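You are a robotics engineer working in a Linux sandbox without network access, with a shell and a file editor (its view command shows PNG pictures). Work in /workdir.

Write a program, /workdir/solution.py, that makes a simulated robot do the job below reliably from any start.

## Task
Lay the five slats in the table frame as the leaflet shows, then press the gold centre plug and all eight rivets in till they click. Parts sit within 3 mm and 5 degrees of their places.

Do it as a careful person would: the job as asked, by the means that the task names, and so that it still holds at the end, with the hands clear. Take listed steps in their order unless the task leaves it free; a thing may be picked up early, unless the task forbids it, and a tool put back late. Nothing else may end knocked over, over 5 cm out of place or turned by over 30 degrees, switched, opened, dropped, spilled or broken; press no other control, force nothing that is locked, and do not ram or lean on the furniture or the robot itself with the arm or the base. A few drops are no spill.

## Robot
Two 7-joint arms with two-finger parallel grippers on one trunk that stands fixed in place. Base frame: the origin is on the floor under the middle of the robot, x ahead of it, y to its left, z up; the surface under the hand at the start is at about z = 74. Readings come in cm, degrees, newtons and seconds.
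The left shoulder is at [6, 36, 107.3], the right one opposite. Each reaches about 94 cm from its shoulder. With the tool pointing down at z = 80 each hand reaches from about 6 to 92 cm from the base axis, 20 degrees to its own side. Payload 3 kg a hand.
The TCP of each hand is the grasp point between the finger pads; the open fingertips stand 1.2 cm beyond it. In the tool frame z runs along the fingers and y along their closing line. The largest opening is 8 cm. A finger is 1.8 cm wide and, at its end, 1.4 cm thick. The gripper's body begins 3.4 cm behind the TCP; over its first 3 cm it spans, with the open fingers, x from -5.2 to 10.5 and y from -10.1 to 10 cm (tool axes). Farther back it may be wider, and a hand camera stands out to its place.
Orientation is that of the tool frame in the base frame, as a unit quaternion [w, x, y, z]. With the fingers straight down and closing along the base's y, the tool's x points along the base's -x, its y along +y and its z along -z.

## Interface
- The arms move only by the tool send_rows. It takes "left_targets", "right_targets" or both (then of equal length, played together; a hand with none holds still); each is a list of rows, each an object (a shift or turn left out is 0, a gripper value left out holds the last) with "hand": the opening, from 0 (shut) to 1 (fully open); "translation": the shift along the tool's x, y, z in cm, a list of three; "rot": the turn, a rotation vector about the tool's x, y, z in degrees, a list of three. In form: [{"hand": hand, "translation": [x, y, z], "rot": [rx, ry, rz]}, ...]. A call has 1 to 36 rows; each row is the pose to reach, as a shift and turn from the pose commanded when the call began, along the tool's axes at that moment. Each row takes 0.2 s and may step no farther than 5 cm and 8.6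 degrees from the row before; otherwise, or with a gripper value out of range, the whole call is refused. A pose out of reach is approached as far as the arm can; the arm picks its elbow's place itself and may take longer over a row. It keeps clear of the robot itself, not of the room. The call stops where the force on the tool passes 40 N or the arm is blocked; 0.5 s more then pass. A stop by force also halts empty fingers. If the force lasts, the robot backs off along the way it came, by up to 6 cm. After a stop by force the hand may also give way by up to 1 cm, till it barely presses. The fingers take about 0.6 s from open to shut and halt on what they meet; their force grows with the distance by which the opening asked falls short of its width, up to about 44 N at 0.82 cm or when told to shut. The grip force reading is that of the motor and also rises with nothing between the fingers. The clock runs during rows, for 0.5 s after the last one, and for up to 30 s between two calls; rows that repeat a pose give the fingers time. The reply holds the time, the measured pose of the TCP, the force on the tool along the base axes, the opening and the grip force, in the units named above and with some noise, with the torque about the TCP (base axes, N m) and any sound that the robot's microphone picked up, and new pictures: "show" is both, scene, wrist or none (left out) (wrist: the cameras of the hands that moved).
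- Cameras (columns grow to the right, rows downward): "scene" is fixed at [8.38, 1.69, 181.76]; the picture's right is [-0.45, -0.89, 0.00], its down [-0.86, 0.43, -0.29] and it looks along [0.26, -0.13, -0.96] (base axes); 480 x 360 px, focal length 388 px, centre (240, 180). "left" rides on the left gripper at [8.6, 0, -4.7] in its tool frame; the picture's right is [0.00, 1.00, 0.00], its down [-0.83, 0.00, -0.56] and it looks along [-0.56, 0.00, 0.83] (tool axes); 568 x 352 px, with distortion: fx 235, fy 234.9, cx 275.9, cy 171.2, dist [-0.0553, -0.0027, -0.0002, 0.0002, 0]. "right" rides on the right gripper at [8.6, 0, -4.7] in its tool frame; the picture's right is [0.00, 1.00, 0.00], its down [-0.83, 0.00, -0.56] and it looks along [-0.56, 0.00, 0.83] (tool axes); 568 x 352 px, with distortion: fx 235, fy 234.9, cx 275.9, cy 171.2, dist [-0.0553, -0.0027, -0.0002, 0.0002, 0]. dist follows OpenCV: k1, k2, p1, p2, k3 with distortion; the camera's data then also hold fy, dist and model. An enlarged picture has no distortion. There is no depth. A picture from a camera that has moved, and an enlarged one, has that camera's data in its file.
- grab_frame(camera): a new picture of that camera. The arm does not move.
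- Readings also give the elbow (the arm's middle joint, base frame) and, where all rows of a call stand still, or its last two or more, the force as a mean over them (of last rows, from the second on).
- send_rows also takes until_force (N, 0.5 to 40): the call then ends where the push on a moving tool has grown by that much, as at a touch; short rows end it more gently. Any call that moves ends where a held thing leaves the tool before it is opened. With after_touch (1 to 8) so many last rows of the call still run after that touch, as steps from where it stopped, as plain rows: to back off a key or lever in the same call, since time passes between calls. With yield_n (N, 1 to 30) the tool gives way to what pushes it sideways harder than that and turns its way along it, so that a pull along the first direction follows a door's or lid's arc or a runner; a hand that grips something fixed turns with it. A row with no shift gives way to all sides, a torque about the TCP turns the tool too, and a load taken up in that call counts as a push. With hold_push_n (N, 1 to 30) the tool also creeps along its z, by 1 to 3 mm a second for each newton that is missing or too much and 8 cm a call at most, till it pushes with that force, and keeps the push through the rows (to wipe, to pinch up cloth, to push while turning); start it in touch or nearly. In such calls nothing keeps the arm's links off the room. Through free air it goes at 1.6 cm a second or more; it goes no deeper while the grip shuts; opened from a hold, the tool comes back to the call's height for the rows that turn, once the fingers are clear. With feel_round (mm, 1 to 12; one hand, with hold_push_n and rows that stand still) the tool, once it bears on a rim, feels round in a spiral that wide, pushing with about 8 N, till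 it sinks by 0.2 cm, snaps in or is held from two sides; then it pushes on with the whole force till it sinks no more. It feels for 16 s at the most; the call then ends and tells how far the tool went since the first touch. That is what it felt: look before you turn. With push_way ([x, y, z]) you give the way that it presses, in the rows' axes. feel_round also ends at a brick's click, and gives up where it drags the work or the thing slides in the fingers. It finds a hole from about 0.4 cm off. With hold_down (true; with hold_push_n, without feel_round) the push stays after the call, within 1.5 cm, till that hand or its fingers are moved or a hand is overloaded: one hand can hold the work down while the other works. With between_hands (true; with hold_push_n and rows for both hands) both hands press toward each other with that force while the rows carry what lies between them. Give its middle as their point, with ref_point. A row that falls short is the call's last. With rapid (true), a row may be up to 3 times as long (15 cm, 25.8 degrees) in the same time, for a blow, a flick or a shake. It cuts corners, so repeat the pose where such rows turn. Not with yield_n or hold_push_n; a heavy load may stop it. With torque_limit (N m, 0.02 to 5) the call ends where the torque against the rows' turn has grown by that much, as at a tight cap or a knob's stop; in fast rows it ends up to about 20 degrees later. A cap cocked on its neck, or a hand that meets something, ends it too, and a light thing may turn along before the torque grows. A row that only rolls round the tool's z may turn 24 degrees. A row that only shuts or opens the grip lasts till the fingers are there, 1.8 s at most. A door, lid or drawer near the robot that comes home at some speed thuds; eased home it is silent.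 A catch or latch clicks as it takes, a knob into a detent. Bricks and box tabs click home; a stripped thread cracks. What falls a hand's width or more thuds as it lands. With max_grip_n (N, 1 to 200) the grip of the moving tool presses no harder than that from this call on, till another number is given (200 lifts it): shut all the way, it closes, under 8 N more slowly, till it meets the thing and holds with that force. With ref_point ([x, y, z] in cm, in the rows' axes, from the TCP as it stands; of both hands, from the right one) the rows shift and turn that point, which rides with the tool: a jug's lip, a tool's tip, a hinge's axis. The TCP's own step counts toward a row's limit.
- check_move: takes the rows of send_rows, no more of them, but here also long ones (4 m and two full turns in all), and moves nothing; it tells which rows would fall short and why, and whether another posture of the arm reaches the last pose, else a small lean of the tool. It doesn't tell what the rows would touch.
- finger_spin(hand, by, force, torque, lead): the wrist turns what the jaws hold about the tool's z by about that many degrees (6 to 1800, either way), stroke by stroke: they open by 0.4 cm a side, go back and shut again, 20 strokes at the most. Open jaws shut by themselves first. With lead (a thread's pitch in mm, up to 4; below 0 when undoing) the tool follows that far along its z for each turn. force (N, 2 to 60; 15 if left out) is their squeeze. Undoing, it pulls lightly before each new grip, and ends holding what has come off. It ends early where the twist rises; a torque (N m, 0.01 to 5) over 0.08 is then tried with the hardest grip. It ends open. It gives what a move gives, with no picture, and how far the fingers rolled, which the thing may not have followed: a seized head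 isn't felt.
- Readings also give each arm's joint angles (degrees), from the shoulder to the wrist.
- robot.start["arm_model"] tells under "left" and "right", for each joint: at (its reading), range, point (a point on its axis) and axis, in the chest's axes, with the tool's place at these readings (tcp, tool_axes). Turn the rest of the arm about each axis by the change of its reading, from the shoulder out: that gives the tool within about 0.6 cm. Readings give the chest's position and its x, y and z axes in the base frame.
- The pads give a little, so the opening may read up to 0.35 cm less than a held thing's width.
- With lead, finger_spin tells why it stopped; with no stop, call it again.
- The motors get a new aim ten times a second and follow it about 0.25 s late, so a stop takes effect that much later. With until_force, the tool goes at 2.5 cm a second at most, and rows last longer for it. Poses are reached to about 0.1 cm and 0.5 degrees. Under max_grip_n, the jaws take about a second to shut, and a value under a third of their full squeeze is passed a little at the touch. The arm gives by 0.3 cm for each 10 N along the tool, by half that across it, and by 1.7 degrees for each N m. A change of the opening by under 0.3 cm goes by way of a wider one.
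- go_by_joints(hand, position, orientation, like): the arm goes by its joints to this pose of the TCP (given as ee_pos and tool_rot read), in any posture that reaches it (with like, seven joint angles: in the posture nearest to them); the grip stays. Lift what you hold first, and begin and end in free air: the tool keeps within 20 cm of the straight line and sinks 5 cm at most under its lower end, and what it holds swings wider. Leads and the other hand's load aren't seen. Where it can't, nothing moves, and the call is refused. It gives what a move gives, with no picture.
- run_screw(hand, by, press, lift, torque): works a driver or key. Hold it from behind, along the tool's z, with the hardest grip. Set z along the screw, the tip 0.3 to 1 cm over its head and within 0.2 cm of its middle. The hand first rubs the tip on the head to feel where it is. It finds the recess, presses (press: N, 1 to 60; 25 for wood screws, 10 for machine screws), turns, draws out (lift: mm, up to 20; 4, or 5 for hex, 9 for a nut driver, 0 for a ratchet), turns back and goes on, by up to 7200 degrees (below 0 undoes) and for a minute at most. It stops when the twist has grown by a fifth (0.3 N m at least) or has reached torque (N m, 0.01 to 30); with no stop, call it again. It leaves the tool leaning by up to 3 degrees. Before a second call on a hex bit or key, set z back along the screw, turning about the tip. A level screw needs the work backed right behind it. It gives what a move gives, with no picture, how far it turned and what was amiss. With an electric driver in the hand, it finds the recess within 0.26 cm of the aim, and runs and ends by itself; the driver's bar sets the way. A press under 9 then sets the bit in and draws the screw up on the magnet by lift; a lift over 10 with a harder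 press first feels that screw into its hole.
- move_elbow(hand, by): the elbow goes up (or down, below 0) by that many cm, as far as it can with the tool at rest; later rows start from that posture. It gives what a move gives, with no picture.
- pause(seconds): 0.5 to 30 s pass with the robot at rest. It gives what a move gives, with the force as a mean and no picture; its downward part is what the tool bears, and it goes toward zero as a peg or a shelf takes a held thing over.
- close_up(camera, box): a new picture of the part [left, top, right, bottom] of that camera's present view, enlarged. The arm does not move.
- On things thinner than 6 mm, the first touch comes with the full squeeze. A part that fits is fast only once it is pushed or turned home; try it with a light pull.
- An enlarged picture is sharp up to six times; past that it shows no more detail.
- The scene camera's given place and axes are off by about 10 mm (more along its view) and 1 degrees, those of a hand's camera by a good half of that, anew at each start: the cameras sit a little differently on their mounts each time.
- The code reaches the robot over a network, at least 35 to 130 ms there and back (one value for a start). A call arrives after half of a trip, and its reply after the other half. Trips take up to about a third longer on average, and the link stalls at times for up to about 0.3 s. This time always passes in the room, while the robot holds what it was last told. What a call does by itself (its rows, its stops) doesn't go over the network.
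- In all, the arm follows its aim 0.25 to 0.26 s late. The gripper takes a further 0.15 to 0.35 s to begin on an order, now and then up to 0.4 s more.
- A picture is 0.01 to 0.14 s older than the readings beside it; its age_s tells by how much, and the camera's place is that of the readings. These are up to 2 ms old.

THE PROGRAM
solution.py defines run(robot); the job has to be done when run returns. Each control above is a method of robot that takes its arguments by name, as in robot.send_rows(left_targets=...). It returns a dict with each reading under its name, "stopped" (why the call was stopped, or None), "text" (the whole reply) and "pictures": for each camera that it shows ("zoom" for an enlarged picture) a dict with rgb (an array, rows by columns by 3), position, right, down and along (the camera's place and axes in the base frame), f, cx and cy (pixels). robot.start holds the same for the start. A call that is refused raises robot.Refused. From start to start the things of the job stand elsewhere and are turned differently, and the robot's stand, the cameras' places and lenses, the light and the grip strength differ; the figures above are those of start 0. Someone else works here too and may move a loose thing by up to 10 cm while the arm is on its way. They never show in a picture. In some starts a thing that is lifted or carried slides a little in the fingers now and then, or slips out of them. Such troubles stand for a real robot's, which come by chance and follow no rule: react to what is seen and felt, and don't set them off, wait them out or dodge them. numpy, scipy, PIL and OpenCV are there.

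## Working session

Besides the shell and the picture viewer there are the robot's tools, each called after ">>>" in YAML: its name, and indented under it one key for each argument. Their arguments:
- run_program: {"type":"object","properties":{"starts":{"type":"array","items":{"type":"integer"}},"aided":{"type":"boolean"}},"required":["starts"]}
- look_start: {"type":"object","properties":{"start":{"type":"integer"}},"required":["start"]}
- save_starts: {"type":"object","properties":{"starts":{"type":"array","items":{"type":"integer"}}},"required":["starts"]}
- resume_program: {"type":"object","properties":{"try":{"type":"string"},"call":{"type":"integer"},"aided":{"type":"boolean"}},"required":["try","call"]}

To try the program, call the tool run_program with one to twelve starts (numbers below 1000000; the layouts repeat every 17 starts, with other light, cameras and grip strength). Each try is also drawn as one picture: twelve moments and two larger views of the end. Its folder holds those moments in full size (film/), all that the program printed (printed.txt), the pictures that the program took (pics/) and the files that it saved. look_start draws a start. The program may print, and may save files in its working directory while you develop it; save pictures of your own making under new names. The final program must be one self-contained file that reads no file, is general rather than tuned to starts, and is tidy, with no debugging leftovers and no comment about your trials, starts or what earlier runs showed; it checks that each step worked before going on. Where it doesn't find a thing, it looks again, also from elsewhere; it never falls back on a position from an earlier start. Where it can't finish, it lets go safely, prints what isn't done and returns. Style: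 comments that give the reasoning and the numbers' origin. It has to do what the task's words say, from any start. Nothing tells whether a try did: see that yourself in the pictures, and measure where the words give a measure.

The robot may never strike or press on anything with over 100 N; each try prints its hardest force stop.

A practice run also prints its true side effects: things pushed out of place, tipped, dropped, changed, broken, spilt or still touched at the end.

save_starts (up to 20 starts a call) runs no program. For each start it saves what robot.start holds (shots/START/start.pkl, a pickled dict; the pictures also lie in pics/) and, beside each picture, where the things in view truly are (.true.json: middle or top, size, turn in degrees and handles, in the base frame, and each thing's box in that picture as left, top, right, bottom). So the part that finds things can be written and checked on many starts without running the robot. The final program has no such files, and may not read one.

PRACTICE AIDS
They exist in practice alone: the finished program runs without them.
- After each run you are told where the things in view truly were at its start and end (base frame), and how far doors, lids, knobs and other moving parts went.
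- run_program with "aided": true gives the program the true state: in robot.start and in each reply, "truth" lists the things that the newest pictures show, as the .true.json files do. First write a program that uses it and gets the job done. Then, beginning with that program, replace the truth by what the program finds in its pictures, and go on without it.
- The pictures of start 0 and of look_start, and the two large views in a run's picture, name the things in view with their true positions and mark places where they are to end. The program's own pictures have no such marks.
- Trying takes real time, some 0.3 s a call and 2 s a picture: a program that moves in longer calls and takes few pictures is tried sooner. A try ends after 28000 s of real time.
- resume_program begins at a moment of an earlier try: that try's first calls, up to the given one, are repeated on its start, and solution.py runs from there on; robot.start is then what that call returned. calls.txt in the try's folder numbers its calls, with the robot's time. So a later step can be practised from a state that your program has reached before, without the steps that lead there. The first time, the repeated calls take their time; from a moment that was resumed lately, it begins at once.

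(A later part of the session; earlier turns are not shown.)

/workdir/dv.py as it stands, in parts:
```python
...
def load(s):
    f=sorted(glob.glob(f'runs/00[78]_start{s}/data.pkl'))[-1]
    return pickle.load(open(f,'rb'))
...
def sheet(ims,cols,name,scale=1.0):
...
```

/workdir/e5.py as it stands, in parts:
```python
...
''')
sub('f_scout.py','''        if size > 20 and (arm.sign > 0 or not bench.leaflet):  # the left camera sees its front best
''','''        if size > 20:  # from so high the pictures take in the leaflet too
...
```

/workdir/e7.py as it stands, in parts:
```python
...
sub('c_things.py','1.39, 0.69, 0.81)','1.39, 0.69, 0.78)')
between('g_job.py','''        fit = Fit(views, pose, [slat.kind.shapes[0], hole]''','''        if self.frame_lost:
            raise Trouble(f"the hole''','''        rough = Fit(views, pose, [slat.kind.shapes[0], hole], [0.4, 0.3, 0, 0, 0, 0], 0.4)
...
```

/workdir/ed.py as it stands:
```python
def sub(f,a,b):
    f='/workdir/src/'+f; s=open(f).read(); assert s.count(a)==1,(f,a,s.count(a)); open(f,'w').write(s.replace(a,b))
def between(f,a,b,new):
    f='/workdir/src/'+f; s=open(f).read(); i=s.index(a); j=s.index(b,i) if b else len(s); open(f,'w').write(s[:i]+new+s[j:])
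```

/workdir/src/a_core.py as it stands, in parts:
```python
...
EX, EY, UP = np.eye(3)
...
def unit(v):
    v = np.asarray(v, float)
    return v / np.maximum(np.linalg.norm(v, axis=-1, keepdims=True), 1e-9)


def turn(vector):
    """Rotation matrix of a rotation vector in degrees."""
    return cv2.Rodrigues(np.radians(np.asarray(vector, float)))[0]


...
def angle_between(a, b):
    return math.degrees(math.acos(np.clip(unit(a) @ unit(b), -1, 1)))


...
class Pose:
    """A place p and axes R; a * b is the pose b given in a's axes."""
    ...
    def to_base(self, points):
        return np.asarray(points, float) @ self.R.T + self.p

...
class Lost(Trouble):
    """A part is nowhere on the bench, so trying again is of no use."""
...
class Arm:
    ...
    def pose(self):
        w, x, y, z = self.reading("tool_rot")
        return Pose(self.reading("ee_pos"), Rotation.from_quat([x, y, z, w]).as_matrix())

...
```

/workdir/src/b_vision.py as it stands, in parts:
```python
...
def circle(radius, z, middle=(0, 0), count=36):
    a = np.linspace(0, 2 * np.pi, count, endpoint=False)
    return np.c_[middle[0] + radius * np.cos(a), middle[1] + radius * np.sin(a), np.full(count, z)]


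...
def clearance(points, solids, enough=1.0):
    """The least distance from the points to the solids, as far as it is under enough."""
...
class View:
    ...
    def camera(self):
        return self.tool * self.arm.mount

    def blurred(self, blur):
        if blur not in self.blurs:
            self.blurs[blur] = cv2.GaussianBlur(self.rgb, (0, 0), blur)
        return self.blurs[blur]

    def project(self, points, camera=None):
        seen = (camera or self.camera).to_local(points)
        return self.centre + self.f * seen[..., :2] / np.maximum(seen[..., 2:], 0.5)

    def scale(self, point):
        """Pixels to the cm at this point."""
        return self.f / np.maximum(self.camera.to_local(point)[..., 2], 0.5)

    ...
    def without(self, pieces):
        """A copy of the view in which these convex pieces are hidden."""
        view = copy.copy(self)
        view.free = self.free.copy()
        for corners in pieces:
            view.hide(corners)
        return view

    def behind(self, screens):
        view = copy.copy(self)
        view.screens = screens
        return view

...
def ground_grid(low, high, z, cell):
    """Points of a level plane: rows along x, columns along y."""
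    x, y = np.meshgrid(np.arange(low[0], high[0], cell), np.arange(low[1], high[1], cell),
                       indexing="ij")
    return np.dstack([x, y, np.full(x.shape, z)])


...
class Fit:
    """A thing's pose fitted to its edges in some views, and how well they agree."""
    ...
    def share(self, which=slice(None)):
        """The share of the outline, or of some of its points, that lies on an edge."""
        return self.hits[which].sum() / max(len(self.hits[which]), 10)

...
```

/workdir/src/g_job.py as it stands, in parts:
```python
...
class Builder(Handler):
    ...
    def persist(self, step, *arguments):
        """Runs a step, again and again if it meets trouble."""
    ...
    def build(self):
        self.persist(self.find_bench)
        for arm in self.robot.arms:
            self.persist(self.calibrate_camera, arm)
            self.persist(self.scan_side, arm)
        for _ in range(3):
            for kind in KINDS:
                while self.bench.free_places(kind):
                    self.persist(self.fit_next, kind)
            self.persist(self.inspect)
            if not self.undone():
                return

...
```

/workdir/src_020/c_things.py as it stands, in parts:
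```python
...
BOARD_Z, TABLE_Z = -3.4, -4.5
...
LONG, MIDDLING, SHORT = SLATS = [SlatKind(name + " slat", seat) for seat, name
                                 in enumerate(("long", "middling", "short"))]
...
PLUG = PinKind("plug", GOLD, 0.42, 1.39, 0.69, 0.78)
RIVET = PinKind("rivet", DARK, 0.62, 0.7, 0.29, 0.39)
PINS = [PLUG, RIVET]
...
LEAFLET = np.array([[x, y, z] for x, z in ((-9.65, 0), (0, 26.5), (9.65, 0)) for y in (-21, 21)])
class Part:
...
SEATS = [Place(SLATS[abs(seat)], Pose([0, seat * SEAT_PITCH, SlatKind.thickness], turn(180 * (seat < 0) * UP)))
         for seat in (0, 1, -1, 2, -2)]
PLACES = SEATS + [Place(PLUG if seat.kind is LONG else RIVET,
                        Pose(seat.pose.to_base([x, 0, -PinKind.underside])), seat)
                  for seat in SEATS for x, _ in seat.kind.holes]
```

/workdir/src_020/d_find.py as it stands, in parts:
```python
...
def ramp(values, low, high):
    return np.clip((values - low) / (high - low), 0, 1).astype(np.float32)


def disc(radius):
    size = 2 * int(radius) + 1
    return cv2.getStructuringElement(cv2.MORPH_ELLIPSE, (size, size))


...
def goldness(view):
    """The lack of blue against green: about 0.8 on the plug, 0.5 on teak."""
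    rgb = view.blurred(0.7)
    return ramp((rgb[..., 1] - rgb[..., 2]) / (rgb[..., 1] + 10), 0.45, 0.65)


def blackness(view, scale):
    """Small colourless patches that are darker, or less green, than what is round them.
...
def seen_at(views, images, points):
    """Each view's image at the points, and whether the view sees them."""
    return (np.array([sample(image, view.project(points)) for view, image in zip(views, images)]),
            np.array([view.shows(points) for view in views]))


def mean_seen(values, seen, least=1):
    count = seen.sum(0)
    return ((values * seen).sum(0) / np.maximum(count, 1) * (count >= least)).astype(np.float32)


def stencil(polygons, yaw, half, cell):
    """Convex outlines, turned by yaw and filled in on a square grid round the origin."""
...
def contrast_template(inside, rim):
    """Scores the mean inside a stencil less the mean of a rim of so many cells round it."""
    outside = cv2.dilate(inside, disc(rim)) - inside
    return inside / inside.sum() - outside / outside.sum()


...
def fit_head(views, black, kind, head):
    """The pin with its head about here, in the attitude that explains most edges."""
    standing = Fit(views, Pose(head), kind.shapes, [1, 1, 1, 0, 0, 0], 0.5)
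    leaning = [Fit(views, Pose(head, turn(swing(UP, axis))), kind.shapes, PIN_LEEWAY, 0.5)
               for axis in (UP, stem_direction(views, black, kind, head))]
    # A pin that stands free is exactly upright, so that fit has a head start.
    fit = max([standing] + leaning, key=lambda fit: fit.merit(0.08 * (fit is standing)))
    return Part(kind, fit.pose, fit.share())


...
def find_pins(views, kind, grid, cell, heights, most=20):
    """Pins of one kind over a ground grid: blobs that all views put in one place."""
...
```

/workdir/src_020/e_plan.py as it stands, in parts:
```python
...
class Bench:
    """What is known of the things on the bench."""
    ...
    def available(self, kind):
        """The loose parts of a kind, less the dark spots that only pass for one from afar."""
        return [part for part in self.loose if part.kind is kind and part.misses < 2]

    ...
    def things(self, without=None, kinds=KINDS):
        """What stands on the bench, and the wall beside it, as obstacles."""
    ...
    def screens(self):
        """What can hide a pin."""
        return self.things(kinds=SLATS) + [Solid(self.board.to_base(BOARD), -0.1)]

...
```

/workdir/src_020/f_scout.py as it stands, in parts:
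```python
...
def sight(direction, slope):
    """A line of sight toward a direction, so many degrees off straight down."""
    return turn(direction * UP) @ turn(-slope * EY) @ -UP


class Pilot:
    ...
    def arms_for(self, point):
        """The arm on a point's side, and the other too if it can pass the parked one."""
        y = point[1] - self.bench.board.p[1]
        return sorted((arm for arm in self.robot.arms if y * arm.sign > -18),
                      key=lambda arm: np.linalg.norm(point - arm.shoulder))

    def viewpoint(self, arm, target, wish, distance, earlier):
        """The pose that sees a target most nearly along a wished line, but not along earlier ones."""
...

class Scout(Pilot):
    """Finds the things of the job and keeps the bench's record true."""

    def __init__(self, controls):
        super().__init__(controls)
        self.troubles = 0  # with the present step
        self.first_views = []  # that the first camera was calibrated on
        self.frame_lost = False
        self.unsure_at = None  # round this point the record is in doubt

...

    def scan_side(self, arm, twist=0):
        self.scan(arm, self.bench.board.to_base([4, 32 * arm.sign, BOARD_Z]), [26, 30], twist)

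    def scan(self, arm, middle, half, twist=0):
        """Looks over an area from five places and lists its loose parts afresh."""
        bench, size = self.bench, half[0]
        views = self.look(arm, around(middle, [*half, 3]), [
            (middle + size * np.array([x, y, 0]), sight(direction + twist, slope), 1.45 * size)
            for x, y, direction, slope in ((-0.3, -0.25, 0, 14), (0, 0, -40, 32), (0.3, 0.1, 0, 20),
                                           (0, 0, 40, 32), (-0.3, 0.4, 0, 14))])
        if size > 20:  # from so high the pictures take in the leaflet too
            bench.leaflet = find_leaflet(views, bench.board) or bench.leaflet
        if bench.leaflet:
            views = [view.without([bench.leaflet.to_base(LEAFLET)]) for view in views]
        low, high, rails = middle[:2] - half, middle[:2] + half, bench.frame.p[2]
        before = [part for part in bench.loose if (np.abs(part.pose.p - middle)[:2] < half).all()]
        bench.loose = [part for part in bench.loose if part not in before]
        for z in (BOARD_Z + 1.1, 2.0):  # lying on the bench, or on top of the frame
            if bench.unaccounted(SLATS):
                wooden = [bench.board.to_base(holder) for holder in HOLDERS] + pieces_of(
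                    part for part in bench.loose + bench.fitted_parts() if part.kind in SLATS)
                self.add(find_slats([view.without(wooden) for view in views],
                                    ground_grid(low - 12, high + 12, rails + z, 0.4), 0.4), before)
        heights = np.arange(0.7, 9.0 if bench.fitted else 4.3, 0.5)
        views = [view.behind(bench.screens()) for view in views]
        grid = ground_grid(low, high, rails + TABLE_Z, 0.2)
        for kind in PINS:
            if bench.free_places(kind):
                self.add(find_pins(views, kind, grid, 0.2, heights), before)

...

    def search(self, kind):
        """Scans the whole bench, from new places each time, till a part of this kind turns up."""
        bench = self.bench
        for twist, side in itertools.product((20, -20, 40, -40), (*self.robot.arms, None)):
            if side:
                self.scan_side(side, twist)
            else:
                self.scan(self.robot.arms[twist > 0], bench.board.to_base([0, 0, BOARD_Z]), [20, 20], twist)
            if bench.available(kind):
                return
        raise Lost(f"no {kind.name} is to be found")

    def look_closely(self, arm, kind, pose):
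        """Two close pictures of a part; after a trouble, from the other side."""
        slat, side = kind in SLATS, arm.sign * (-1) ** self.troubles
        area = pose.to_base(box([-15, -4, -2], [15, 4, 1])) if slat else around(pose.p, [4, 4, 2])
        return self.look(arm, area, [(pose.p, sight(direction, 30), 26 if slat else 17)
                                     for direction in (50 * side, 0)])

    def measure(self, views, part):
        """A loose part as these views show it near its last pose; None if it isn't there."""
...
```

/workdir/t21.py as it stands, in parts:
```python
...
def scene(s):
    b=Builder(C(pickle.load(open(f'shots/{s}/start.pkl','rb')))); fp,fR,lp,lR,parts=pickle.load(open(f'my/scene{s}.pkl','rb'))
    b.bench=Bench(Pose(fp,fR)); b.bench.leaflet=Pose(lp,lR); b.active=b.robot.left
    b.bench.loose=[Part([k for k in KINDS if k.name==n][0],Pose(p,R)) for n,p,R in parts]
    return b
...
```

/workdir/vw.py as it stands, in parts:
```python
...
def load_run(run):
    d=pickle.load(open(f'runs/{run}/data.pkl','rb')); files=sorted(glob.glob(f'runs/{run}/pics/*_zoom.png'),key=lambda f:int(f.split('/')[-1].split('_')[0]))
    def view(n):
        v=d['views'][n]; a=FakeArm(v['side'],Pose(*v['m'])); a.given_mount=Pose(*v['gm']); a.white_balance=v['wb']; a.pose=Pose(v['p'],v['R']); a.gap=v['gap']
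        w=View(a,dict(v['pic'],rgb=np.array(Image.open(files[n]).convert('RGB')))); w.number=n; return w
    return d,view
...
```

View /workdir/my/a.png

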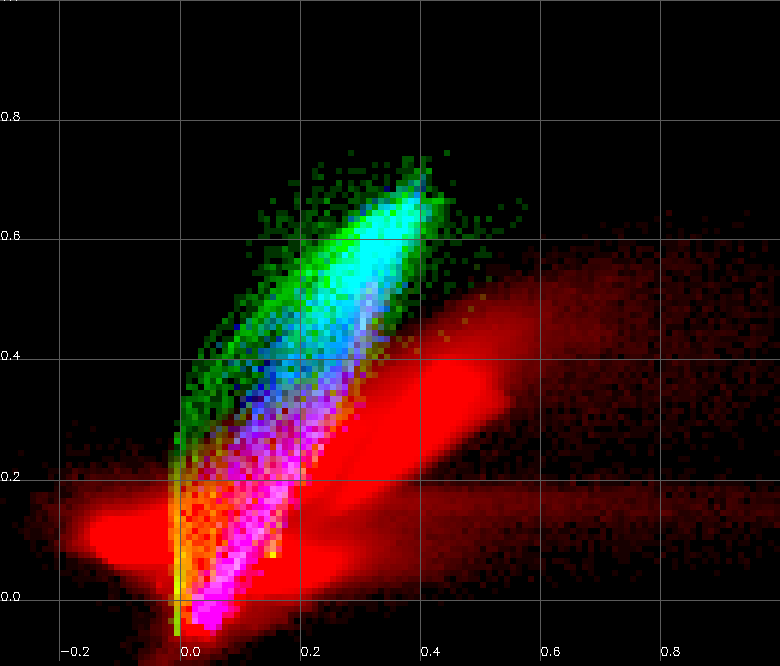

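```bash
cd /workdir; python3 - <<'E'
from ed import *
between('d_find.py','def goldness(view):','def blackness','''def goldness(view):
    """The lack of blue beyond what goes with the red of wood: 0.4 on the plug, at most 0.22 elsewhere."""
    red, green, blue = view.blurred(0.7).transpose(2, 0, 1)
    return ramp((green - blue - 0.55 * np.maximum(red - green, 0)) / (green + 10), 0.19, 0.29)


''')
E
sed -n 18,30p src/d_find.py
cat > t45.py <<'E'
# every logged scan: best plug blob scores and fits
from vw import *
import re,sys
from multiprocessing import Pool
def job(run):
    out=[]
    d,view=load_run(run); L=open(f'runs/{run}/log.txt').read().split('\n')
    fr=re.search(r'< calibrate_camera None P\[\s*(\S+)\s+(\S+)\s+(\S+?)\s*\]','\n'.join(L)); rails=float(fr[3])
    i=0; laid=False; plug_done=False
    for i,l in enumerate(L):
        if '> lay_slat' in l: laid=True
        if '> press' in l: break
        m=re.search(r'> scan \w+ \[\s*(\S+)\s+(\S+)\s+(\S+?)\s*\] \[(\d+), (\d+)\]',l)
        if not m: continue
        j=i; ns=[]
        while '< scan' not in L[j] and '!! scan' not in L[j]:
            mm=re.search(r'# picture (\d+)',L[j]); j+=1
            if mm: ns.append(int(mm[1]))
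        old=[]
        while j+1<len(L) and L[j+1].startswith('      <'):
            j+=1
            if 'plug' in L[j]: old.append(L[j].strip()[6:60])
        if len(ns)<2: continue
        mid=np.array(m.groups()[:2],float); half=np.array(m.groups()[3:],float)
        views=[view(n) for n in ns]; grid=ground_grid(mid-half,mid+half,rails+TABLE_Z,0.2); heights=np.arange(0.7,9 if laid else 4.3,0.5)
        heads=[goldness(v) for v in views]
        blob=contrast_template(stencil([circle(0.4*PLUG.width,0)],0,3,0.2),0.9/0.2); sc=[]
        for h in heights:
            values,seen=seen_at(views,heads,grid+h*UP)
            values=np.array([cv2.filter2D(l,-1,blob) for l in values]); seen=np.array([cv2.erode(l.astype(np.uint8),disc(3.5)) for l in seen])
            sc.append(mean_seen(np.sqrt(np.maximum(values,0)),seen,least=2)**2)
        sc=np.array(sc); k=np.unravel_index(sc.argmax(),sc.shape); head=grid[k[1:]]+heights[k[0]]*UP; s=sc[k]
        sc[:,np.linalg.norm((grid-head)[...,:2],axis=2)<4]=0
        t=''
        if s>0.05:
            black=[blackness(v,float(np.median(v.scale(grid)))) for v in views]
            p=fit_head(views,black,PLUG,head); t='c%.2f q%.2f tilt %.0f %s'%(mean_seen(*seen_at(views,heads,head[None]))[0],p.quality,angle_between(p.pose.R[:,2],UP),p.pose.p.round(1))
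        out.append((run,ns[0],s,sc.max(),t,old))
    return out
if __name__=='__main__':
    runs=[r.split('/')[1] for r in sorted(glob.glob('runs/019_start*')+glob.glob('runs/02*_start*'))]
    res=sum(Pool(8).map(job,runs),[]); pickle.dump(res,open('my/t45.pkl','wb'))
    print('no plug: best scores',np.sort([r[2] for r in res if not r[4]])[-5:].round(3), 'second best',np.sort([r[3] for r in res])[-5:].round(3))
    print('standing',np.sort([r[2] for r in res if 'tilt 0' in r[4]]).round(2))
    for r in res:
        if r[4] and 'tilt 0' not in r[4]: print(r[0],r[1],'%.2f %.2f'%r[2:4],r[4],[o[:50] for o in r[5]])
E
time python3 t45.py
```

```text
def goldness(view):
    """The lack of blue beyond what goes with the red of wood: 0.4 on the plug, at most 0.22 elsewhere."""
    red, green, blue = view.blurred(0.7).transpose(2, 0, 1)
    return ramp((green - blue - 0.55 * np.maximum(red - green, 0)) / (green + 10), 0.19, 0.29)


def blackness(view, scale):
    """Small colourless patches that are darker, or less green, than what is round them.

    A head's top can shine as bright as the board, but it is never green, while
    a shadow on the board always is.
no plug: best scores [0.04 0.05 0.05 0.05 0.05] second best [0.07 0.08 0.08 0.11 0.12]
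standing [0.05 0.06 0.08 0.18 0.37 0.38 0.4  0.54 0.58 0.59 0.61 0.61 0.62 0.64 0.64 0.66 0.67 0.68 0.69 0.7  0.7  0.7  0.7  0.71 0.74 0.74 0.74 0.75 0.75 0.76 0.77 0.78 0.78]
019_start12 44 0.08 0.04 c0.25 q0.12 tilt 38 [ 61.1 -45.4  82.2] ['P[ 63.11 -51.99  76.61] y0.0 l0.0 q0.83 f0>']
019_start12 64 0.15 0.04 c0.56 q0.28 tilt 46 [77.6 10.5 81.7] ['P[ 63.11 -51.99  76.61] y0.0 l0.0 q0.83 f0>']
019_start13 6 0.06 0.04 c0.20 q0.18 tilt 28 [75.8 12.  75.7] []
019_start13 65 0.08 0.08 c0.33 q0.19 tilt 51 [ 52.4 -46.3  81.5] ['P[ 54.27 -51.71  76.36] y0.0 l0.0 q0.85 f0>']
019_start13 73 0.20 0.08 c0.33 q0.15 tilt 48 [ 52.4 -47.   81.3] ['P[ 54.27 -51.71  76.36] y0.0 l0.0 q0.85 f0>']
020_start104 56 0.63 0.03 c1.00 q0.92 tilt 70 [ 47.7 -36.7  76.5] ['P[ 47.67 -36.68  76.48] y7.6 l69.7 a102/70 q0.90 f']
020_start105 6 0.09 0.07 c0.25 q0.26 tilt 50 [77.   5.6 78.6] []
020_start108 16 0.66 0.05 c1.00 q0.93 tilt 70 [ 81.8 -34.6  75.3] ['P[ 81.83 -34.61  75.35] y0.7 l32.7 a121/33 q0.72 f']
020_start109 6 0.06 0.04 c0.31 q0.15 tilt 35 [85.7 20.8 77.7] []
021_start110 6 0.10 0.02 c0.17 q0.19 tilt 25 [75.2 12.4 78.5] []
021_start112 54 0.48 0.02 c0.85 q0.89 tilt 71 [ 57.7 -40.   75.4] []
021_start112 64 0.42 0.06 c0.60 q0.89 tilt 70 [ 57.7 -39.9  75.5] []
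021_start112 79 0.39 0.05 c0.73 q0.87 tilt 69 [ 57.7 -39.9  75.4] []
021_start112 94 0.49 0.07 c0.63 q0.89 tilt 73 [ 57.7 -40.   75.4] []
021_start112 104 0.32 0.05 c0.98 q0.43 tilt 48 [86.7 22.  81.8] []
021_start112 109 0.47 0.04 c0.91 q0.91 tilt 72 [ 57.8 -40.   75.5] []
021_start115 6 0.07 0.06 c0.20 q0.23 tilt 24 [75.7 12.  75.9] []
real	1m4.480s
user	1m42.758s
sys	0m4.640s
```

```bash
cd /workdir; python3 - <<'E'
import pickle
for r in pickle.load(open('my/t45.pkl','rb')):
    if 'tilt 0' in r[4] and r[2]<0.56: print(r[0],r[1],'%.2f %.2f'%r[2:4],r[4],[o[:50] for o in r[5]])
E
grep -n 'trying\|> fit_next\|> search\|> scan\|> locate' runs/021_start113/log.txt | grep -v '> locate' | tail -52 | cut -c1-80 | awk '{printf "%s | ", $0} END{print ""}' | sed 's/  */ /g'
```

```text
019_start5 6 0.05 0.03 c0.25 q0.21 tilt 0 [94.7 10.  78. ] []
019_start5 66 0.18 0.07 c0.15 q0.14 tilt 0 [ 59.7 -35.2  82.1] ['P[ 57.17 -42.52  76.67] y0.0 l0.0 q0.83 f0>']
020_start102 6 0.08 0.05 c0.27 q0.23 tilt 0 [75.8  8.2 75.4] []
021_start112 6 0.06 0.03 c0.25 q0.14 tilt 0 [91.1 20.4 77.7] []
021_start112 59 0.37 0.07 c1.00 q0.42 tilt 0 [86.9 21.1 82. ] []
021_start112 74 0.38 0.06 c1.00 q0.38 tilt 0 [86.6 21.4 82.3] []
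021_start112 89 0.40 0.06 c0.97 q0.22 tilt 0 [87.9 21.2 80.5] []
021_start116 44 0.54 0.12 c1.00 q0.88 tilt 0 [ 39.4 -44.2  77.7] ['P[ 39.41 -44.18  77.67] y0.0 l0.0 q0.89 f0>']
287:> fit_next middling slat | 429:> fit_next middling slat | 504:> fit_next short slat | 620:> fit_next short slat | 771:> fit_next plug | 835:> fit_next rivet | 898:> fit_next rivet | 957:> fit_next rivet | 1018:> fit_next rivet | 1086:> fit_next rivet | 1150:> fit_next rivet | 1214:> fit_next rivet | 1285:> fit_next rivet | 1287: > search rivet | 1288: > scan left [55.03 29. 75.07] [26, 30] 20 | 1325: > scan right [ 55. -35. 75.07] [26, 30] 20 | 1367: > scan right [51.01 -2.99 75.07] [20, 20] 20 | 1497:trying again: the rivet is not where it was | 1500: > scan right [63.98 -0.23 75.07] [17, 17] 0 | 1524:> fit_next rivet | 1526: > search rivet | 1527: > scan left [55.03 29. 75.07] [26, 30] 20 | 1570: > scan right [ 55. -35. 75.07] [26, 30] 20 | 1612: > scan right [51.01 -2.99 75.07] [20, 20] 20 | 1638: > scan left [55.03 29. 75.07] [26, 30] -20 | 1683: > scan right [ 55. -35. 75.07] [26, 30] -20 | 1723: > scan left [51.01 -2.99 75.07] [20, 20] -20 | 1853:trying again: the rivet is not where it was | 1856: > scan right [64.57 -0.27 75.07] [17, 17] 15 | 1882:> fit_next rivet | 1884: > search rivet | 1885: > scan left [55.03 29. 75.07] [26, 30] 20 | 1928: > scan right [ 55. -35. 75.07] [26, 30] 20 | 1968: > scan right [51.01 -2.99 75.07] [20, 20] 20 | 1994: > scan left [55.03 29. 75.07] [26, 30] -20 | 2036: > scan right [ 55. -35. 75.07] [26, 30] -20 | 2073: > scan left [51.01 -2.99 75.07] [20, 20] -20 | 2215:trying again: the rivet is not where it was | 2218: > scan right [64.59 -0.25 75.07] [17, 17] -15 | 2245:> fit_next rivet | 2247: > search rivet | 2248: > scan left [55.03 29. 75.07] [26, 30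] 20 | 2288: > scan right [ 55. -35. 75.07] [26, 30] 20 | 2329: > scan right [51.01 -2.99 75.07] [20, 20] 20 | 2443:trying again: the rivet is not where it was | 2446: > scan right [64.17 -0.27 75.07] [17, 17] 0 | 2472:> fit_next rivet | 2474: > search rivet | 2475: > scan left [55.03 29. 75.07] [26, 30] 20 | 2519: > scan right [ 55. -35. 75.07] [26, 30] 20 | 2563: > scan right [51.01 -2.99 75.07] [20, 20] 20 | 2590: > scan left [55.03 29. 75.07] [26, 30] -20 | 
```

```bash
cd /workdir; python3 - <<'E'
import re
L=open('runs/021_start113/log.txt').read().split('\n')
for i,l in enumerate(L):
    m=re.search(r'> scan (\w+) (\[.*?\]) (\[.*?\]) (\S+)',l)
    if m:
        j=i; ns=[]
        while '< scan' not in L[j]:
            mm=re.search(r'# picture (\d+)',L[j]); j+=1
            if mm: ns.append(int(mm[1]))
        o=[]
        while L[j+1].startswith('      <'):
            j+=1
            if 'rivet' in L[j]: o.append(re.sub(r'\s+',' ',re.sub(r'<rivet P| y\S+| a\S+| f\d>','',L[j])))
        if i<700 or o or m[1]=='left' and '26' in m[3]: print(i,m[1][0],m[3],m[4],'v%d'%ns[0],''.join(o)[:260])
    if i>2500 and ('< locate' in l or '> pick' in l): print(i,l[:120])
E
```

```text
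32 l [26, 30] 0 v6  [58.32 30.01 77.64] l0.0 q0.93 [47.72 43.53 76.49] l0.0 q0.91 [58.62 47.21 76.58] l0.0 q0.90 cpu 42.6
108 r [26, 30] 0 v16  [58.32 30.01 77.64] l0.0 q0.93 [47.72 43.53 76.49] l0.0 q0.91 [58.62 47.21 76.58] l0.0 q0.90 [ 39.72 -35.48 77.68] l0.0 q0.95 [ 63.5 -40.48 77.64] l0.0 q0.94 [ 59.5 -44.98 77.66] l0.0 q0.94 [ 46.51 -43.49 77.72] l0.0 q0.93 cpu 32.9
1287 l [26, 30] 20 v83 
1366 r [20, 20] 20 v93  [63.98 -0.23 79.57] l0.0 q0.66 [64.41 -5.77 79.64] l0.0 q0.62 cpu 27.2
1526 l [26, 30] 20 v105 
1637 l [26, 30] -20 v120 
1722 l [20, 20] -20 v130  [64.57 -0.27 79.55] l0.0 q0.70 cpu 28.3
1884 l [26, 30] 20 v142 
1993 l [26, 30] -20 v157 
2072 l [20, 20] -20 v167  [64.59 -0.25 79.5 ] l0.0 q0.67 cpu 29.7
2247 l [26, 30] 20 v179 
2328 r [20, 20] 20 v189  [64.17 -0.27 79.67] l0.0 q0.63 [61.84 5.18 79.29] l0.0 q0.62 cpu 24.1
2474 l [26, 30] 20 v201 
2589 l [26, 30] -20 v216  [53.35 41.12 76.5 ] l0.0 q0.81 cpu 28.4
2646  < locate [<rivet P[53.31 41.11 76.55] y0.0 l0.0 q0.81 f1>, [v221, v222]]  cpu 110.0
2652   > pick <rivet P[53.31 41.11 76.55] y0.0 l0.0 q0.81 f1> left Grip(P[0.   0.   0.85] y-90.0 l0.0 open 2.8 c0.0)
```

```bash
cd /workdir; cat > t46.py <<'E'
from vw import *
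d,view=load_run('021_start113')
P=np.array([53.31,41.11,76.5]); ims=[]
for row in (list(range(6,11))+list(range(83,88)),list(range(120,125))+[221,222]+list(range(216,219))):
    a=[];b=[]
    for n in row:
        v=view(n); u=v.project(P); r=int(3.5*v.scale(P))+1
        crop=lambda im: cv2.resize(cv2.getRectSubPix(im.astype(np.float32),(2*r,2*r),tuple(map(float,u))),(140,140),interpolation=cv2.INTER_NEAREST)
        a.append(np.clip(crop(v.rgb),0,255).astype(np.uint8)); b.append(np.repeat((255*crop(blackness(v,float(v.scale(np.array([55,29,74]))))*v.free))[...,None],3,2).astype(np.uint8))
    ims+=a+b
sheet(ims,10,'a.png')
E
python3 t46.py
```

```text
(no output)
```

View /workdir/my/a.png

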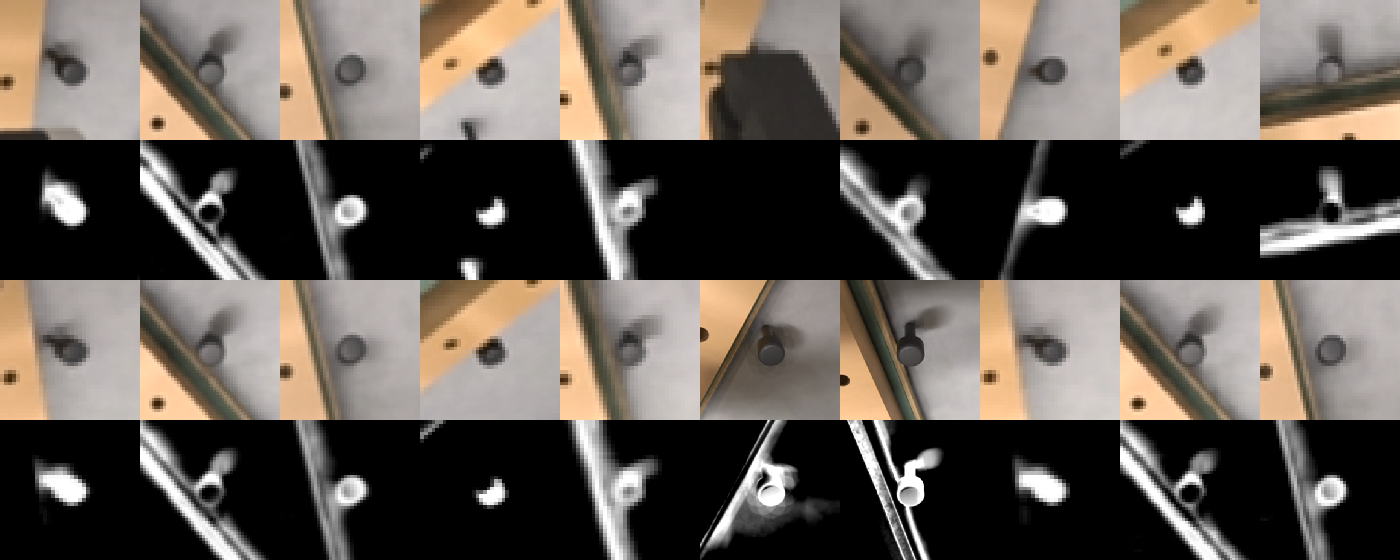

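```bash
cd /workdir; cat > t47.py <<'E'
from vw import *
import re
d,view=load_run('021_start113')
bench=Bench(Pose([51.0,-3.0,78.47]))
P=np.array([53.31,41.11,76.5])
for n0 in (6,83,105,120,142,157,179,201,216):
    views=[view(n).behind(bench.screens()) for n in range(n0,n0+5)]
    grid=ground_grid((29,-1),(81,59),78.47+TABLE_Z,0.2); heights=np.arange(0.7,4.3,0.5)
    black=[blackness(v,float(np.median(v.scale(grid)))) for v in views]
    blob=contrast_template(stencil([circle(0.4*RIVET.width,0)],0,3,0.2),0.9/0.2); sc=[];per=[]
    for h in heights:
        values,seen=seen_at(views,black,grid+h*UP)
        values=np.array([cv2.filter2D(l,-1,blob) for l in values]); seen=np.array([cv2.erode(l.astype(np.uint8),disc(3.5)) for l in seen])
        sc.append(mean_seen(np.sqrt(np.maximum(values,0)),seen,least=2)**2); per.append(np.where(seen,values,np.nan))
    sc=np.array(sc); near=np.linalg.norm((grid-P)[...,:2],axis=2)<1
    k=np.unravel_index((sc*near).argmax(),sc.shape); head=grid[k[1:]]+heights[k[0]]*UP
    p=fit_head(views,black,RIVET,head); q=Fit(views,Pose(P),RIVET.shapes,[1,1,1,0,0,0],0.3)
    print(n0,'%.2f'%sc[k],np.array(per)[k[0],:,k[1],k[2]].round(2),head.round(1),'c%.2f q%.2f tilt %.0f'%(mean_seen(*seen_at(views,black,head[None]))[0],p.quality,angle_between(p.pose.R[:,2],UP)),p.pose.p.round(2),'true q %.2f'%q.share(), 'rank',(ndimage.maximum_filter(sc.max(0),11)==sc.max(0))[sc.max(0)>sc[k]].sum())
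E
python3 t47.py
```

```text
6 0.48 [0.48 0.35 0.64  nan 0.46] [53.2 41.4 75.2] c0.94 q0.53 tilt 10 [53.1  41.52 74.55] true q 0.84 rank 3
83 0.44 [ nan 0.28 0.61  nan 0.47] [53.4 41.8 75.2] c0.87 q0.59 tilt 0 [53.2  41.75 75.08] true q 0.79 rank 0
105 0.44 [ nan 0.26 0.7   nan 0.41] [53.2 41.8 75.2] c0.79 q0.55 tilt 0 [53.14 41.68 75.15] true q 0.79 rank 1
120 0.48 [0.5  0.37 0.63  nan 0.45] [53.2 41.4 75.2] c0.94 q0.55 tilt 160 [53.13 41.46 74.78] true q 0.80 rank 0
142 0.47 [ nan 0.33 0.62  nan 0.47] [53.4 41.6 75.2] c0.98 q0.62 tilt 0 [53.2  41.71 75.12] true q 0.81 rank 0
157 0.48 [0.49 0.37 0.62  nan 0.46] [53.2 41.4 75.2] c0.93 q0.42 tilt 0 [53.17 41.44 74.89] true q 0.81 rank 0
179 0.44 [ nan 0.25 0.7   nan 0.43] [53.2 41.8 75.2] c0.82 q0.57 tilt 0 [53.18 41.59 75.26] true q 0.77 rank 0
201 0.43 [ nan 0.24 0.54 0.6  0.4 ] [53.4 40.2 77.7] c0.99 q0.52 tilt 14 [53.17 39.83 77.42] true q 0.77 rank 0
216 0.45 [0.47 0.34 0.62  nan 0.39] [53.2 41.4 75.2] c0.94 q0.61 tilt 0 [53.35 41.16 75.87] true q 0.82 rank 0
```

```bash
cd /workdir; ls runs/021_start113 runs/021_start113/pics | head -14; ls runs | wc -l; ls -d runs/*/data.pkl | wc -l; cat dv.py | head -20; nproc
```

```text
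runs/021_start113:
calls.txt
data.pkl
film
film.png
log.txt
pics
printed.txt
solution.py

runs/021_start113/pics:
000_left.json
000_left.png
000_right.json
78
70
import pickle,glob,sys,numpy as np,cv2
np.set_printoptions(precision=2,suppress=True,linewidth=200)
def load(s):
    f=sorted(glob.glob(f'runs/00[78]_start{s}/data.pkl'))[-1]
    return pickle.load(open(f,'rb'))
STARTS=[0,1,2,4,5,6,8,9,10,11,12,13,15,16]
def sheet(ims,cols,name,scale=1.0):
    h=max(i.shape[0] for i in ims); w=max(i.shape[1] for i in ims)
    rows=(len(ims)+cols-1)//cols
    S=np.zeros((rows*h,cols*w,3),np.uint8)
    for k,i in enumerate(ims):
        if i.ndim==2: i=np.dstack([i]*3)
        S[k//cols*h:k//cols*h+i.shape[0],k%cols*w:k%cols*w+i.shape[1]]=np.clip(i,0,255)
    if scale!=1: S=cv2.resize(S,None,fx=scale,fy=scale,interpolation=cv2.INTER_AREA)
    cv2.imwrite('my/'+name,S[...,::-1])
2
```

```bash
cd /workdir; cat > t48.py <<'E'
# rivet recall / false finds over logged scans
from vw import *
import re,sys,time
from multiprocessing import Pool
V=r'\[\s*(\S+)\s+(\S+)\s+(\S+?)\s*\]'
def scans(run):
    L=open(f'runs/{run}/log.txt').read().split('\n'); laid=0; out=[]; frame=None
    for i,l in enumerate(L):
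        m=re.search(r'< calibrate_camera None P'+V+r' y(\S+)',l)
        if m: frame=Pose(np.array(m.groups()[:3],float),turn(float(m[4])*UP))
        if '< accept_slat True' in l: laid+=1
        m=re.search(r'> scan \w+ '+V+r' \[(\d+), (\d+)\]',l)
        if not m: continue
        j=i; ns=[]
        while '< scan' not in L[j] and '!! scan' not in L[j]:
            mm=re.search(r'# picture (\d+)',L[j]); j+=1
            if mm: ns.append(int(mm[1]))
        mm=re.search(r'P'+V+r' y(\S+)',L[j]); leaf=Pose(np.array(mm.groups()[:3],float),turn(float(mm[4])*UP)) if mm else None
        slats=[]
        while j+1<len(L) and L[j+1].startswith('      <'):
            j+=1; mm=re.search(r'<(\w+) slat P'+V+r' y(\S+)',L[j])
            if mm: slats.append((mm[1],Pose(np.array(mm.groups()[1:4],float),turn(float(mm[5])*UP))))
        later=[np.array(x,float) for x in re.findall(r'< locate \[<rivet P'+V,'\n'.join(L[j:]))]
        if len(ns)>1: out.append(dict(run=run,ns=ns,mid=np.array(m.groups()[:2],float),half=np.array(m.groups()[3:],float),frame=frame,leaf=leaf,slats=slats,laid=laid,later=later,pins=sum('> press' in x for x in L[:i])))
    return out
def job(s):
    d,view=load_run(s['run']); b=Bench(s['frame']); b.leaflet=s['leaf']
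    b.loose=[Part({'long':LONG,'middling':MIDDLING,'short':SHORT}[k],p) for k,p in s['slats']]
    for pl in SEATS[:s['laid']]: b.fitted[pl]=Part(pl.kind,pl.pose)
    views=[view(n) for n in s['ns']]
    if b.leaflet: views=[v.without([b.leaflet.to_base(LEAFLET)]) for v in views]
    views=[v.behind(b.screens()) for v in views]
    t=time.process_time()
    found=find_pins(views,RIVET,ground_grid(s['mid']-s['half'],s['mid']+s['half'],s['frame'].p[2]+TABLE_Z,0.2),0.2,np.arange(0.7,9 if s['laid'] else 4.3,0.5))
    t=time.process_time()-t
    for pl in PLACES[5:]: b.fitted[pl]=Part(pl.kind,pl.pose)
    keep=[]
    for p in sorted(found,key=lambda p:-p.quality):
        if clearance(p.core,b.things())>0.15: b.loose.append(p); keep.append(p)
    true=[]
    for x in s['later']:
        if (np.abs(x[:2]-s['mid'])<s['half']-2).all() and not any(np.linalg.norm(x-y)<0.8 for y in true): true.append(x)
    hit=[max([p.quality for p in keep if np.linalg.norm(p.pose.p-x)<0.8] or [0]) for x in true]
    false=[(p.pose.p.round(1),round(p.quality,2)) for p in keep if not any(np.linalg.norm(p.pose.p-x)<0.8 for x in s['later'])]
    return s['run'],s['ns'][0],true,hit,false,t
if __name__=='__main__':
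    runs=[r.split('/')[1] for r in sorted(glob.glob('runs/02*_start*'))]
    S=[s for r in runs if r!='021_start112' for s in scans(r)]
    if len(sys.argv)>1: S=[s for s in S if sys.argv[1] in s['run']]
    res=Pool(2).map(job,S)
    h=np.array(sum([r[3] for r in res],[])); print('scans',len(res),'true',len(h),'missed',(h==0).sum(),'low q',np.sort(h[h>0])[:10].round(2),'false',sum(len(r[4]) for r in res),'cpu %.1f'%np.mean([r[5] for r in res]))
    for r in res:
        if 0 in r[3] or r[4]: print(r[0],r[1],'missed',[x.round(1).tolist() for x,q in zip(r[2],r[3]) if q==0],'false',[(p.tolist(),q) for p,q in r[4]])
E
time python3 t48.py | cut -c1-200
```

```text
Still running in the background as job /tmp/bash_jobs.1000/7b16a1600bdd (pid 8538).
```

```bash
cat /tmp/bash_jobs.1000/7b16a1600bdd/stdout /tmp/bash_jobs.1000/7b16a1600bdd/stderr | cut -c1-170; cat /workdir/runs/021_start113/pics/000_left.json | head -c 300; ls /workdir/runs/021_start113/pics | grep -c true
```

```text
scans 64 true 147 missed 8 low q [0.68 0.73 0.77 0.77 0.77 0.79 0.79 0.79 0.79 0.8 ] false 11 cpu 20.0
020_start103 6 missed [] false [([69.4, 49.0, 74.9], np.float64(0.71))]
021_start113 6 missed [[53.3, 41.1, 76.6]] false []
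021_start113 83 missed [[53.3, 41.1, 76.6]] false [([53.2, 41.9, 75.1], np.float64(0.66))]
021_start113 93 missed [] false [([62.1, 5.2, 79.2], np.float64(0.71)), ([64.4, -5.8, 79.6], np.float64(0.64)), ([64.0, -0.2, 79.6], np.float64(0.62))]
021_start113 105 missed [[53.3, 41.1, 76.6]] false []
021_start113 120 missed [[53.3, 41.1, 76.6]] false []
021_start113 130 missed [] false [([64.6, -0.3, 79.4], np.float64(0.62))]
021_start113 142 missed [[53.3, 41.1, 76.6]] false []
021_start113 157 missed [[53.3, 41.1, 76.6]] false []
021_start113 167 missed [] false [([64.6, -0.2, 79.5], np.float64(0.7))]
021_start113 179 missed [[53.3, 41.1, 76.6]] false []
021_start113 189 missed [] false [([64.4, -5.8, 79.7], np.float64(0.68)), ([64.2, -0.3, 79.7], np.float64(0.62))]
021_start113 201 missed [[53.3, 41.1, 76.6]] false []
021_start113 211 missed [] false [([64.0, -0.2, 79.6], np.float64(0.63))]
021_start114 6 missed [] false [([64.3, 34.9, 74.6], np.float64(0.63))]

real	11m0.013s
user	21m12.635s
sys	0m29.303s
{"position": [53.27, 23.75, 113.44], "right": [0.0005, 1.0, 0.0006], "down": [0.8267, -0.0008, 0.5627], "along": [0.5627, 0.0002, -0.8267], "f": 235.0, "cx": 275.9, "cy": 171.2, "fy": 234.9, "dist": [-0.0553, -0.0027, -0.0002, 0.0002, 0], "model": "radial", "age_s": 0.11}0
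```

```bash
cd /workdir; python3 - <<'E'
from ed import *
sub('d_find.py','''    standing = Fit(views, Pose(head), kind.shapes, [1, 1, 1, 0, 0, 0], 0.5)
    leaning''','''    # The blob may be the stem and shadow of a shiny head, or so be misplaced along the line of sight.
    toward = unit(sum(unit(view.camera.p - head) for view in views))
    standing = max((Fit(views, Pose(head + off * toward), kind.shapes, [1, 1, 1, 0, 0, 0], 0.5)
                    for off in (0, 1.2, -1.2)), key=Fit.merit)
    leaning''')
E
python3 t47.py | cut -d']' -f3-
```

```text
 c0.94 q0.84 tilt 0 [53.33 41.09 76.53] true q 0.84 rank 3
 c0.87 q0.80 tilt 0 [53.33 41.11 76.5 ] true q 0.79 rank 0
 c0.79 q0.79 tilt 0 [53.3  41.12 76.49] true q 0.79 rank 1
 c0.94 q0.80 tilt 0 [53.33 41.11 76.55] true q 0.80 rank 0
 c0.98 q0.81 tilt 0 [53.35 41.14 76.51] true q 0.81 rank 0
 c0.93 q0.82 tilt 0 [53.36 41.12 76.5 ] true q 0.81 rank 0
 c0.82 q0.76 tilt 0 [53.31 41.14 76.5 ] true q 0.77 rank 0
 c0.99 q0.75 tilt 0 [53.32 41.11 76.55] true q 0.77 rank 0
 c0.94 q0.80 tilt 0 [53.35 41.11 76.52] true q 0.82 rank 0
```

```bash
cd /workdir; python3 - <<'E'
from ed import *
between('f_scout.py','    def search(self, kind):','    def look_closely','''    def search(self, kind):
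        """Scans the bench till a part of this kind turns up, going on from the last search."""
        bench = self.bench
        for x, y, half, twist in itertools.islice(self.searches, len(SEARCHES)):
            middle = bench.board.to_base([x, y, BOARD_Z])
            self.scan(self.arms_for(middle)[0], middle, half, twist)
            if bench.available(kind):
                return
        raise Lost(f"no {kind.name} is to be found")

''')
sub('f_scout.py','''class Scout(Pilot):
''','''# Areas to scan, as x, y and half sizes about the board's middle: from high up, then from closer.
SIDES = [(4, 32, [26, 30]), (4, -32, [26, 30])]
PATCHES = [(x, y, [17, 17]) for y in (46, 22, -22, -46) for x in (-6, 8)]
SEARCHES = [(*area, twist) for twist in (20, -20, 40, -40)
            for area in SIDES + [(0, 0, [20, 20])] + PATCHES * (abs(twist) < 30)]


class Scout(Pilot):
''')
sub('f_scout.py','''        self.frame_lost = False
        self.unsure_at''','''        self.searches = itertools.cycle(SEARCHES)
        self.frame_lost = False
        self.unsure_at''')
between('f_scout.py','    def scan_side(self','    def scan(self','''    def scan_area(self, x, y, half, twist=0):
        middle = self.bench.board.to_base([x, y, BOARD_Z])
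        self.scan(self.arms_for(middle)[0], middle, half, twist)

''')
between('f_scout.py','    def search(self, kind):','    def look_closely','''    def search(self, kind):
        """Scans the bench till a part of this kind turns up, going on from the last search."""
        for area in itertools.islice(self.searches, len(SEARCHES)):
            self.scan_area(*area)
            if self.bench.available(kind):
                return
        raise Lost(f"no {kind.name} is to be found")

''')
sub('g_job.py','''        for arm in self.robot.arms:
            self.persist(self.calibrate_camera, arm)
            self.persist(self.scan_side, arm)
''','''        for arm, side in zip(self.robot.arms, SIDES):
            self.persist(self.calibrate_camera, arm)
            self.persist(self.scan_area, *side)
''')
E
grep -n "scan_side\|scan_area\|self.scan(" src/*.py; cat t21.py | head -30
```

```text
src/f_scout.py:179:    def scan_area(self, x, y, half, twist=0):
src/f_scout.py:181:        self.scan(self.arms_for(middle)[0], middle, half, twist)
src/f_scout.py:222:        self.scan(self.arms_for(middle)[0], middle, [17, 17], 15 * (self.troubles % 3 - 1))
src/f_scout.py:227:            self.scan_area(*area)
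src/g_job.py:515:            self.persist(self.scan_area, *side)
"""offline: lying pin anywhere, one hole left"""
from off import *
import time,sys
from multiprocessing import Pool
class C:
    def __init__(s,st): s.start=st
def scene(s):
    b=Builder(C(pickle.load(open(f'shots/{s}/start.pkl','rb')))); fp,fR,lp,lR,parts=pickle.load(open(f'my/scene{s}.pkl','rb'))
    b.bench=Bench(Pose(fp,fR)); b.bench.leaflet=Pose(lp,lR); b.active=b.robot.left
    b.bench.loose=[Part([k for k in KINDS if k.name==n][0],Pose(p,R)) for n,p,R in parts]
    return b
def lying(kind,board,x,y,yaw):
    R=turn(yaw*UP)@turn((79 if kind is RIVET else 71.5)*EY)
    ground=BOARD_Z if abs(x)<16 and abs(y)<42 else TABLE_Z
    return Part(kind,Pose(board.to_base([x,y,ground-(kind.corners@R[2]).min()]),R))
def desc(b,part,ch):
    arm,g=ch; t=g.tool(part.pose)
    return '%s pitch %.0f lean %.0f yaw %.0f'%(arm.side[0],np.degrees(np.arctan2(-g.held.R[0,2],-g.held.R[2,2])),lean_of(t),arm.yaw_and_lean(t)[0])
def case(n):
    rng=np.random.default_rng(n); s=[0,1,2,4,5,6,8,9,10,11,12,13,15,16][n%14]; b=scene(s); B=b.bench; B.loose=[]
    kind=PLUG if n%5==0 else RIVET
    free=[p for p in PLACES if p.kind is kind][rng.integers(8 if kind is RIVET else 1)]
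    for p in PLACES:
        if p is not free and (kind is RIVET or p.kind in SLATS): B.fitted[p]=Part(p.kind,p.pose)
    while 1:
        part=lying(kind,B.board,rng.uniform(-16,16),rng.uniform(-45,45),rng.uniform(0,360))
        if clearance(part.pose.to_base(kind.corners),B.things()+[Solid(B.board.to_base(BOARD),-.05)])>0.0: break
    B.loose=[part]; out='%d s%d %s hole %s at %s h%.0f:'%(n,s,kind.name,free.pose.p[:2].tolist(),B.board.to_local(part.pose.p)[:2].round().tolist(),heading(part.pose.R[:,2])); t0=time.time()
    for k in range(3):
        b.troubles=k
```

```bash
cd /workdir; cat > t49.py <<'E'
# viewpoints for every search area
from t21 import *
def job(s):
    b=scene(s); B=b.bench; out=[]
    B.loose=[p for p in B.loose if p.kind in PINS]
    for p in SEATS: B.fitted[p]=Part(p.kind,p.pose)
    for x,y,half,twist in SEARCHES:
        middle=B.board.to_base([x,y,BOARD_Z]); arm=b.arms_for(middle)[0]; size=half[0]; earlier=[]; far=[]
        for dx,dy,direction,slope in ((-0.3,-0.25,0,14),(0,0,-40,32),(0.3,0.1,0,20),(0,0,40,32),(-0.3,0.4,0,14)):
            t=middle+size*np.array([dx,dy,0]); pose=b.viewpoint(arm,t,sight(direction+twist,slope),1.45*size,earlier)
            if pose: earlier.append(unit(t-(pose*arm.mount).p))
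        out.append(len(earlier))
    return s,B.board.p[:2].round(),''.join(map(str,out))
if __name__=='__main__':
    for r in Pool(2).map(job,[0,1,2,8,9,13,16,5]): print(*r)
E
time python3 t49.py
cat > t50.py <<'E'
# close looks at fallen pins: old standing start against three starts
from vw import *
import re,off
from multiprocessing import Pool
V=r'\[\s*(\S+)\s+(\S+)\s+(\S+?)\s*\]'
def cases(run):
    L=open(f'runs/{run}/log.txt').read().split('\n'); frame=None; laid=0
    for i,l in enumerate(L):
        m=re.search(r'< calibrate_camera None P'+V+r' y(\S+)',l)
        if m: frame=(np.array(m.groups()[:3],float),float(m[4]))
        m=re.search(r'> measure \[v(\d+), v(\d+)\] <(rivet|plug) P'+V,l)
        if m:
            j=i
            while j<len(L)-1 and '< measure' not in L[j] and '!!' not in L[j]: j+=1
            mm=re.search(r'< measure <\w+ P'+V+r' y\S+ l\S+ a(\S+)/(\d+) q(\S+)',L[j])
            if mm: yield run,(int(m[1]),int(m[2])),m[3],np.array(m.groups()[3:6],float),np.array(mm.groups(),float),frame
def job(c):
    run,ns,name,last,res,frame=c; d,view=load_run(run); kind=PLUG if name=='plug' else RIVET
    b=Scout.__new__(Scout); b.bench=Bench(Pose(frame[0],turn(frame[1]*UP)))
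    for pl in SEATS: b.bench.fitted[pl]=Part(pl.kind,pl.pose)
    R=turn(res[3]*UP)@turn(res[4]*EY); p=b.measure([view(n) for n in ns],Part(kind,Pose(last,R)))
    if p is None: return run,ns,name,'none',res[5]
    dp,da=np.linalg.norm(p.pose.p-res[:3]),angle_between(p.pose.R[:,2],R[:,2])
    return (run,ns,name,'d %.2f a %.0f q %.2f -> %.2f tilt %.0f -> %.0f'%(dp,da,res[5],p.quality,res[4],angle_between(p.pose.R[:,2],UP))) if dp>0.15 or da>6 else None
if __name__=='__main__':
    C=[c for r in sorted(glob.glob('runs/01[6-9]_start*/data.pkl')+glob.glob('runs/02*_start*/data.pkl')) for c in cases(r.split('/')[1])]
    R=Pool(2).map(job,C); print(len(C),'cases')
    for r in R:
        if r: print(*r)
E
time python3 t50.py
```

```text
0 [46. -8.] 5555555555555555555555555555
1 [61.  7.] 5555555555555555555555555555
2 [61.  2.] 5555555555555555555555555555
8 [46. -3.] 5555555555555555555555555555
9 [61.  7.] 5555555555555555555555555555
13 [46. -8.] 5555555555555555555555555555
16 [61. -3.] 5555555555555555555555555555
5 [66.  2.] 5555555555555555555555555555
5 cases
020_start108 (58, 59) plug none 0.95
real	1m54.034s
user	3m45.624s
sys	0m0.249s

real	0m5.479s
user	0m8.110s
sys	0m0.232s
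```

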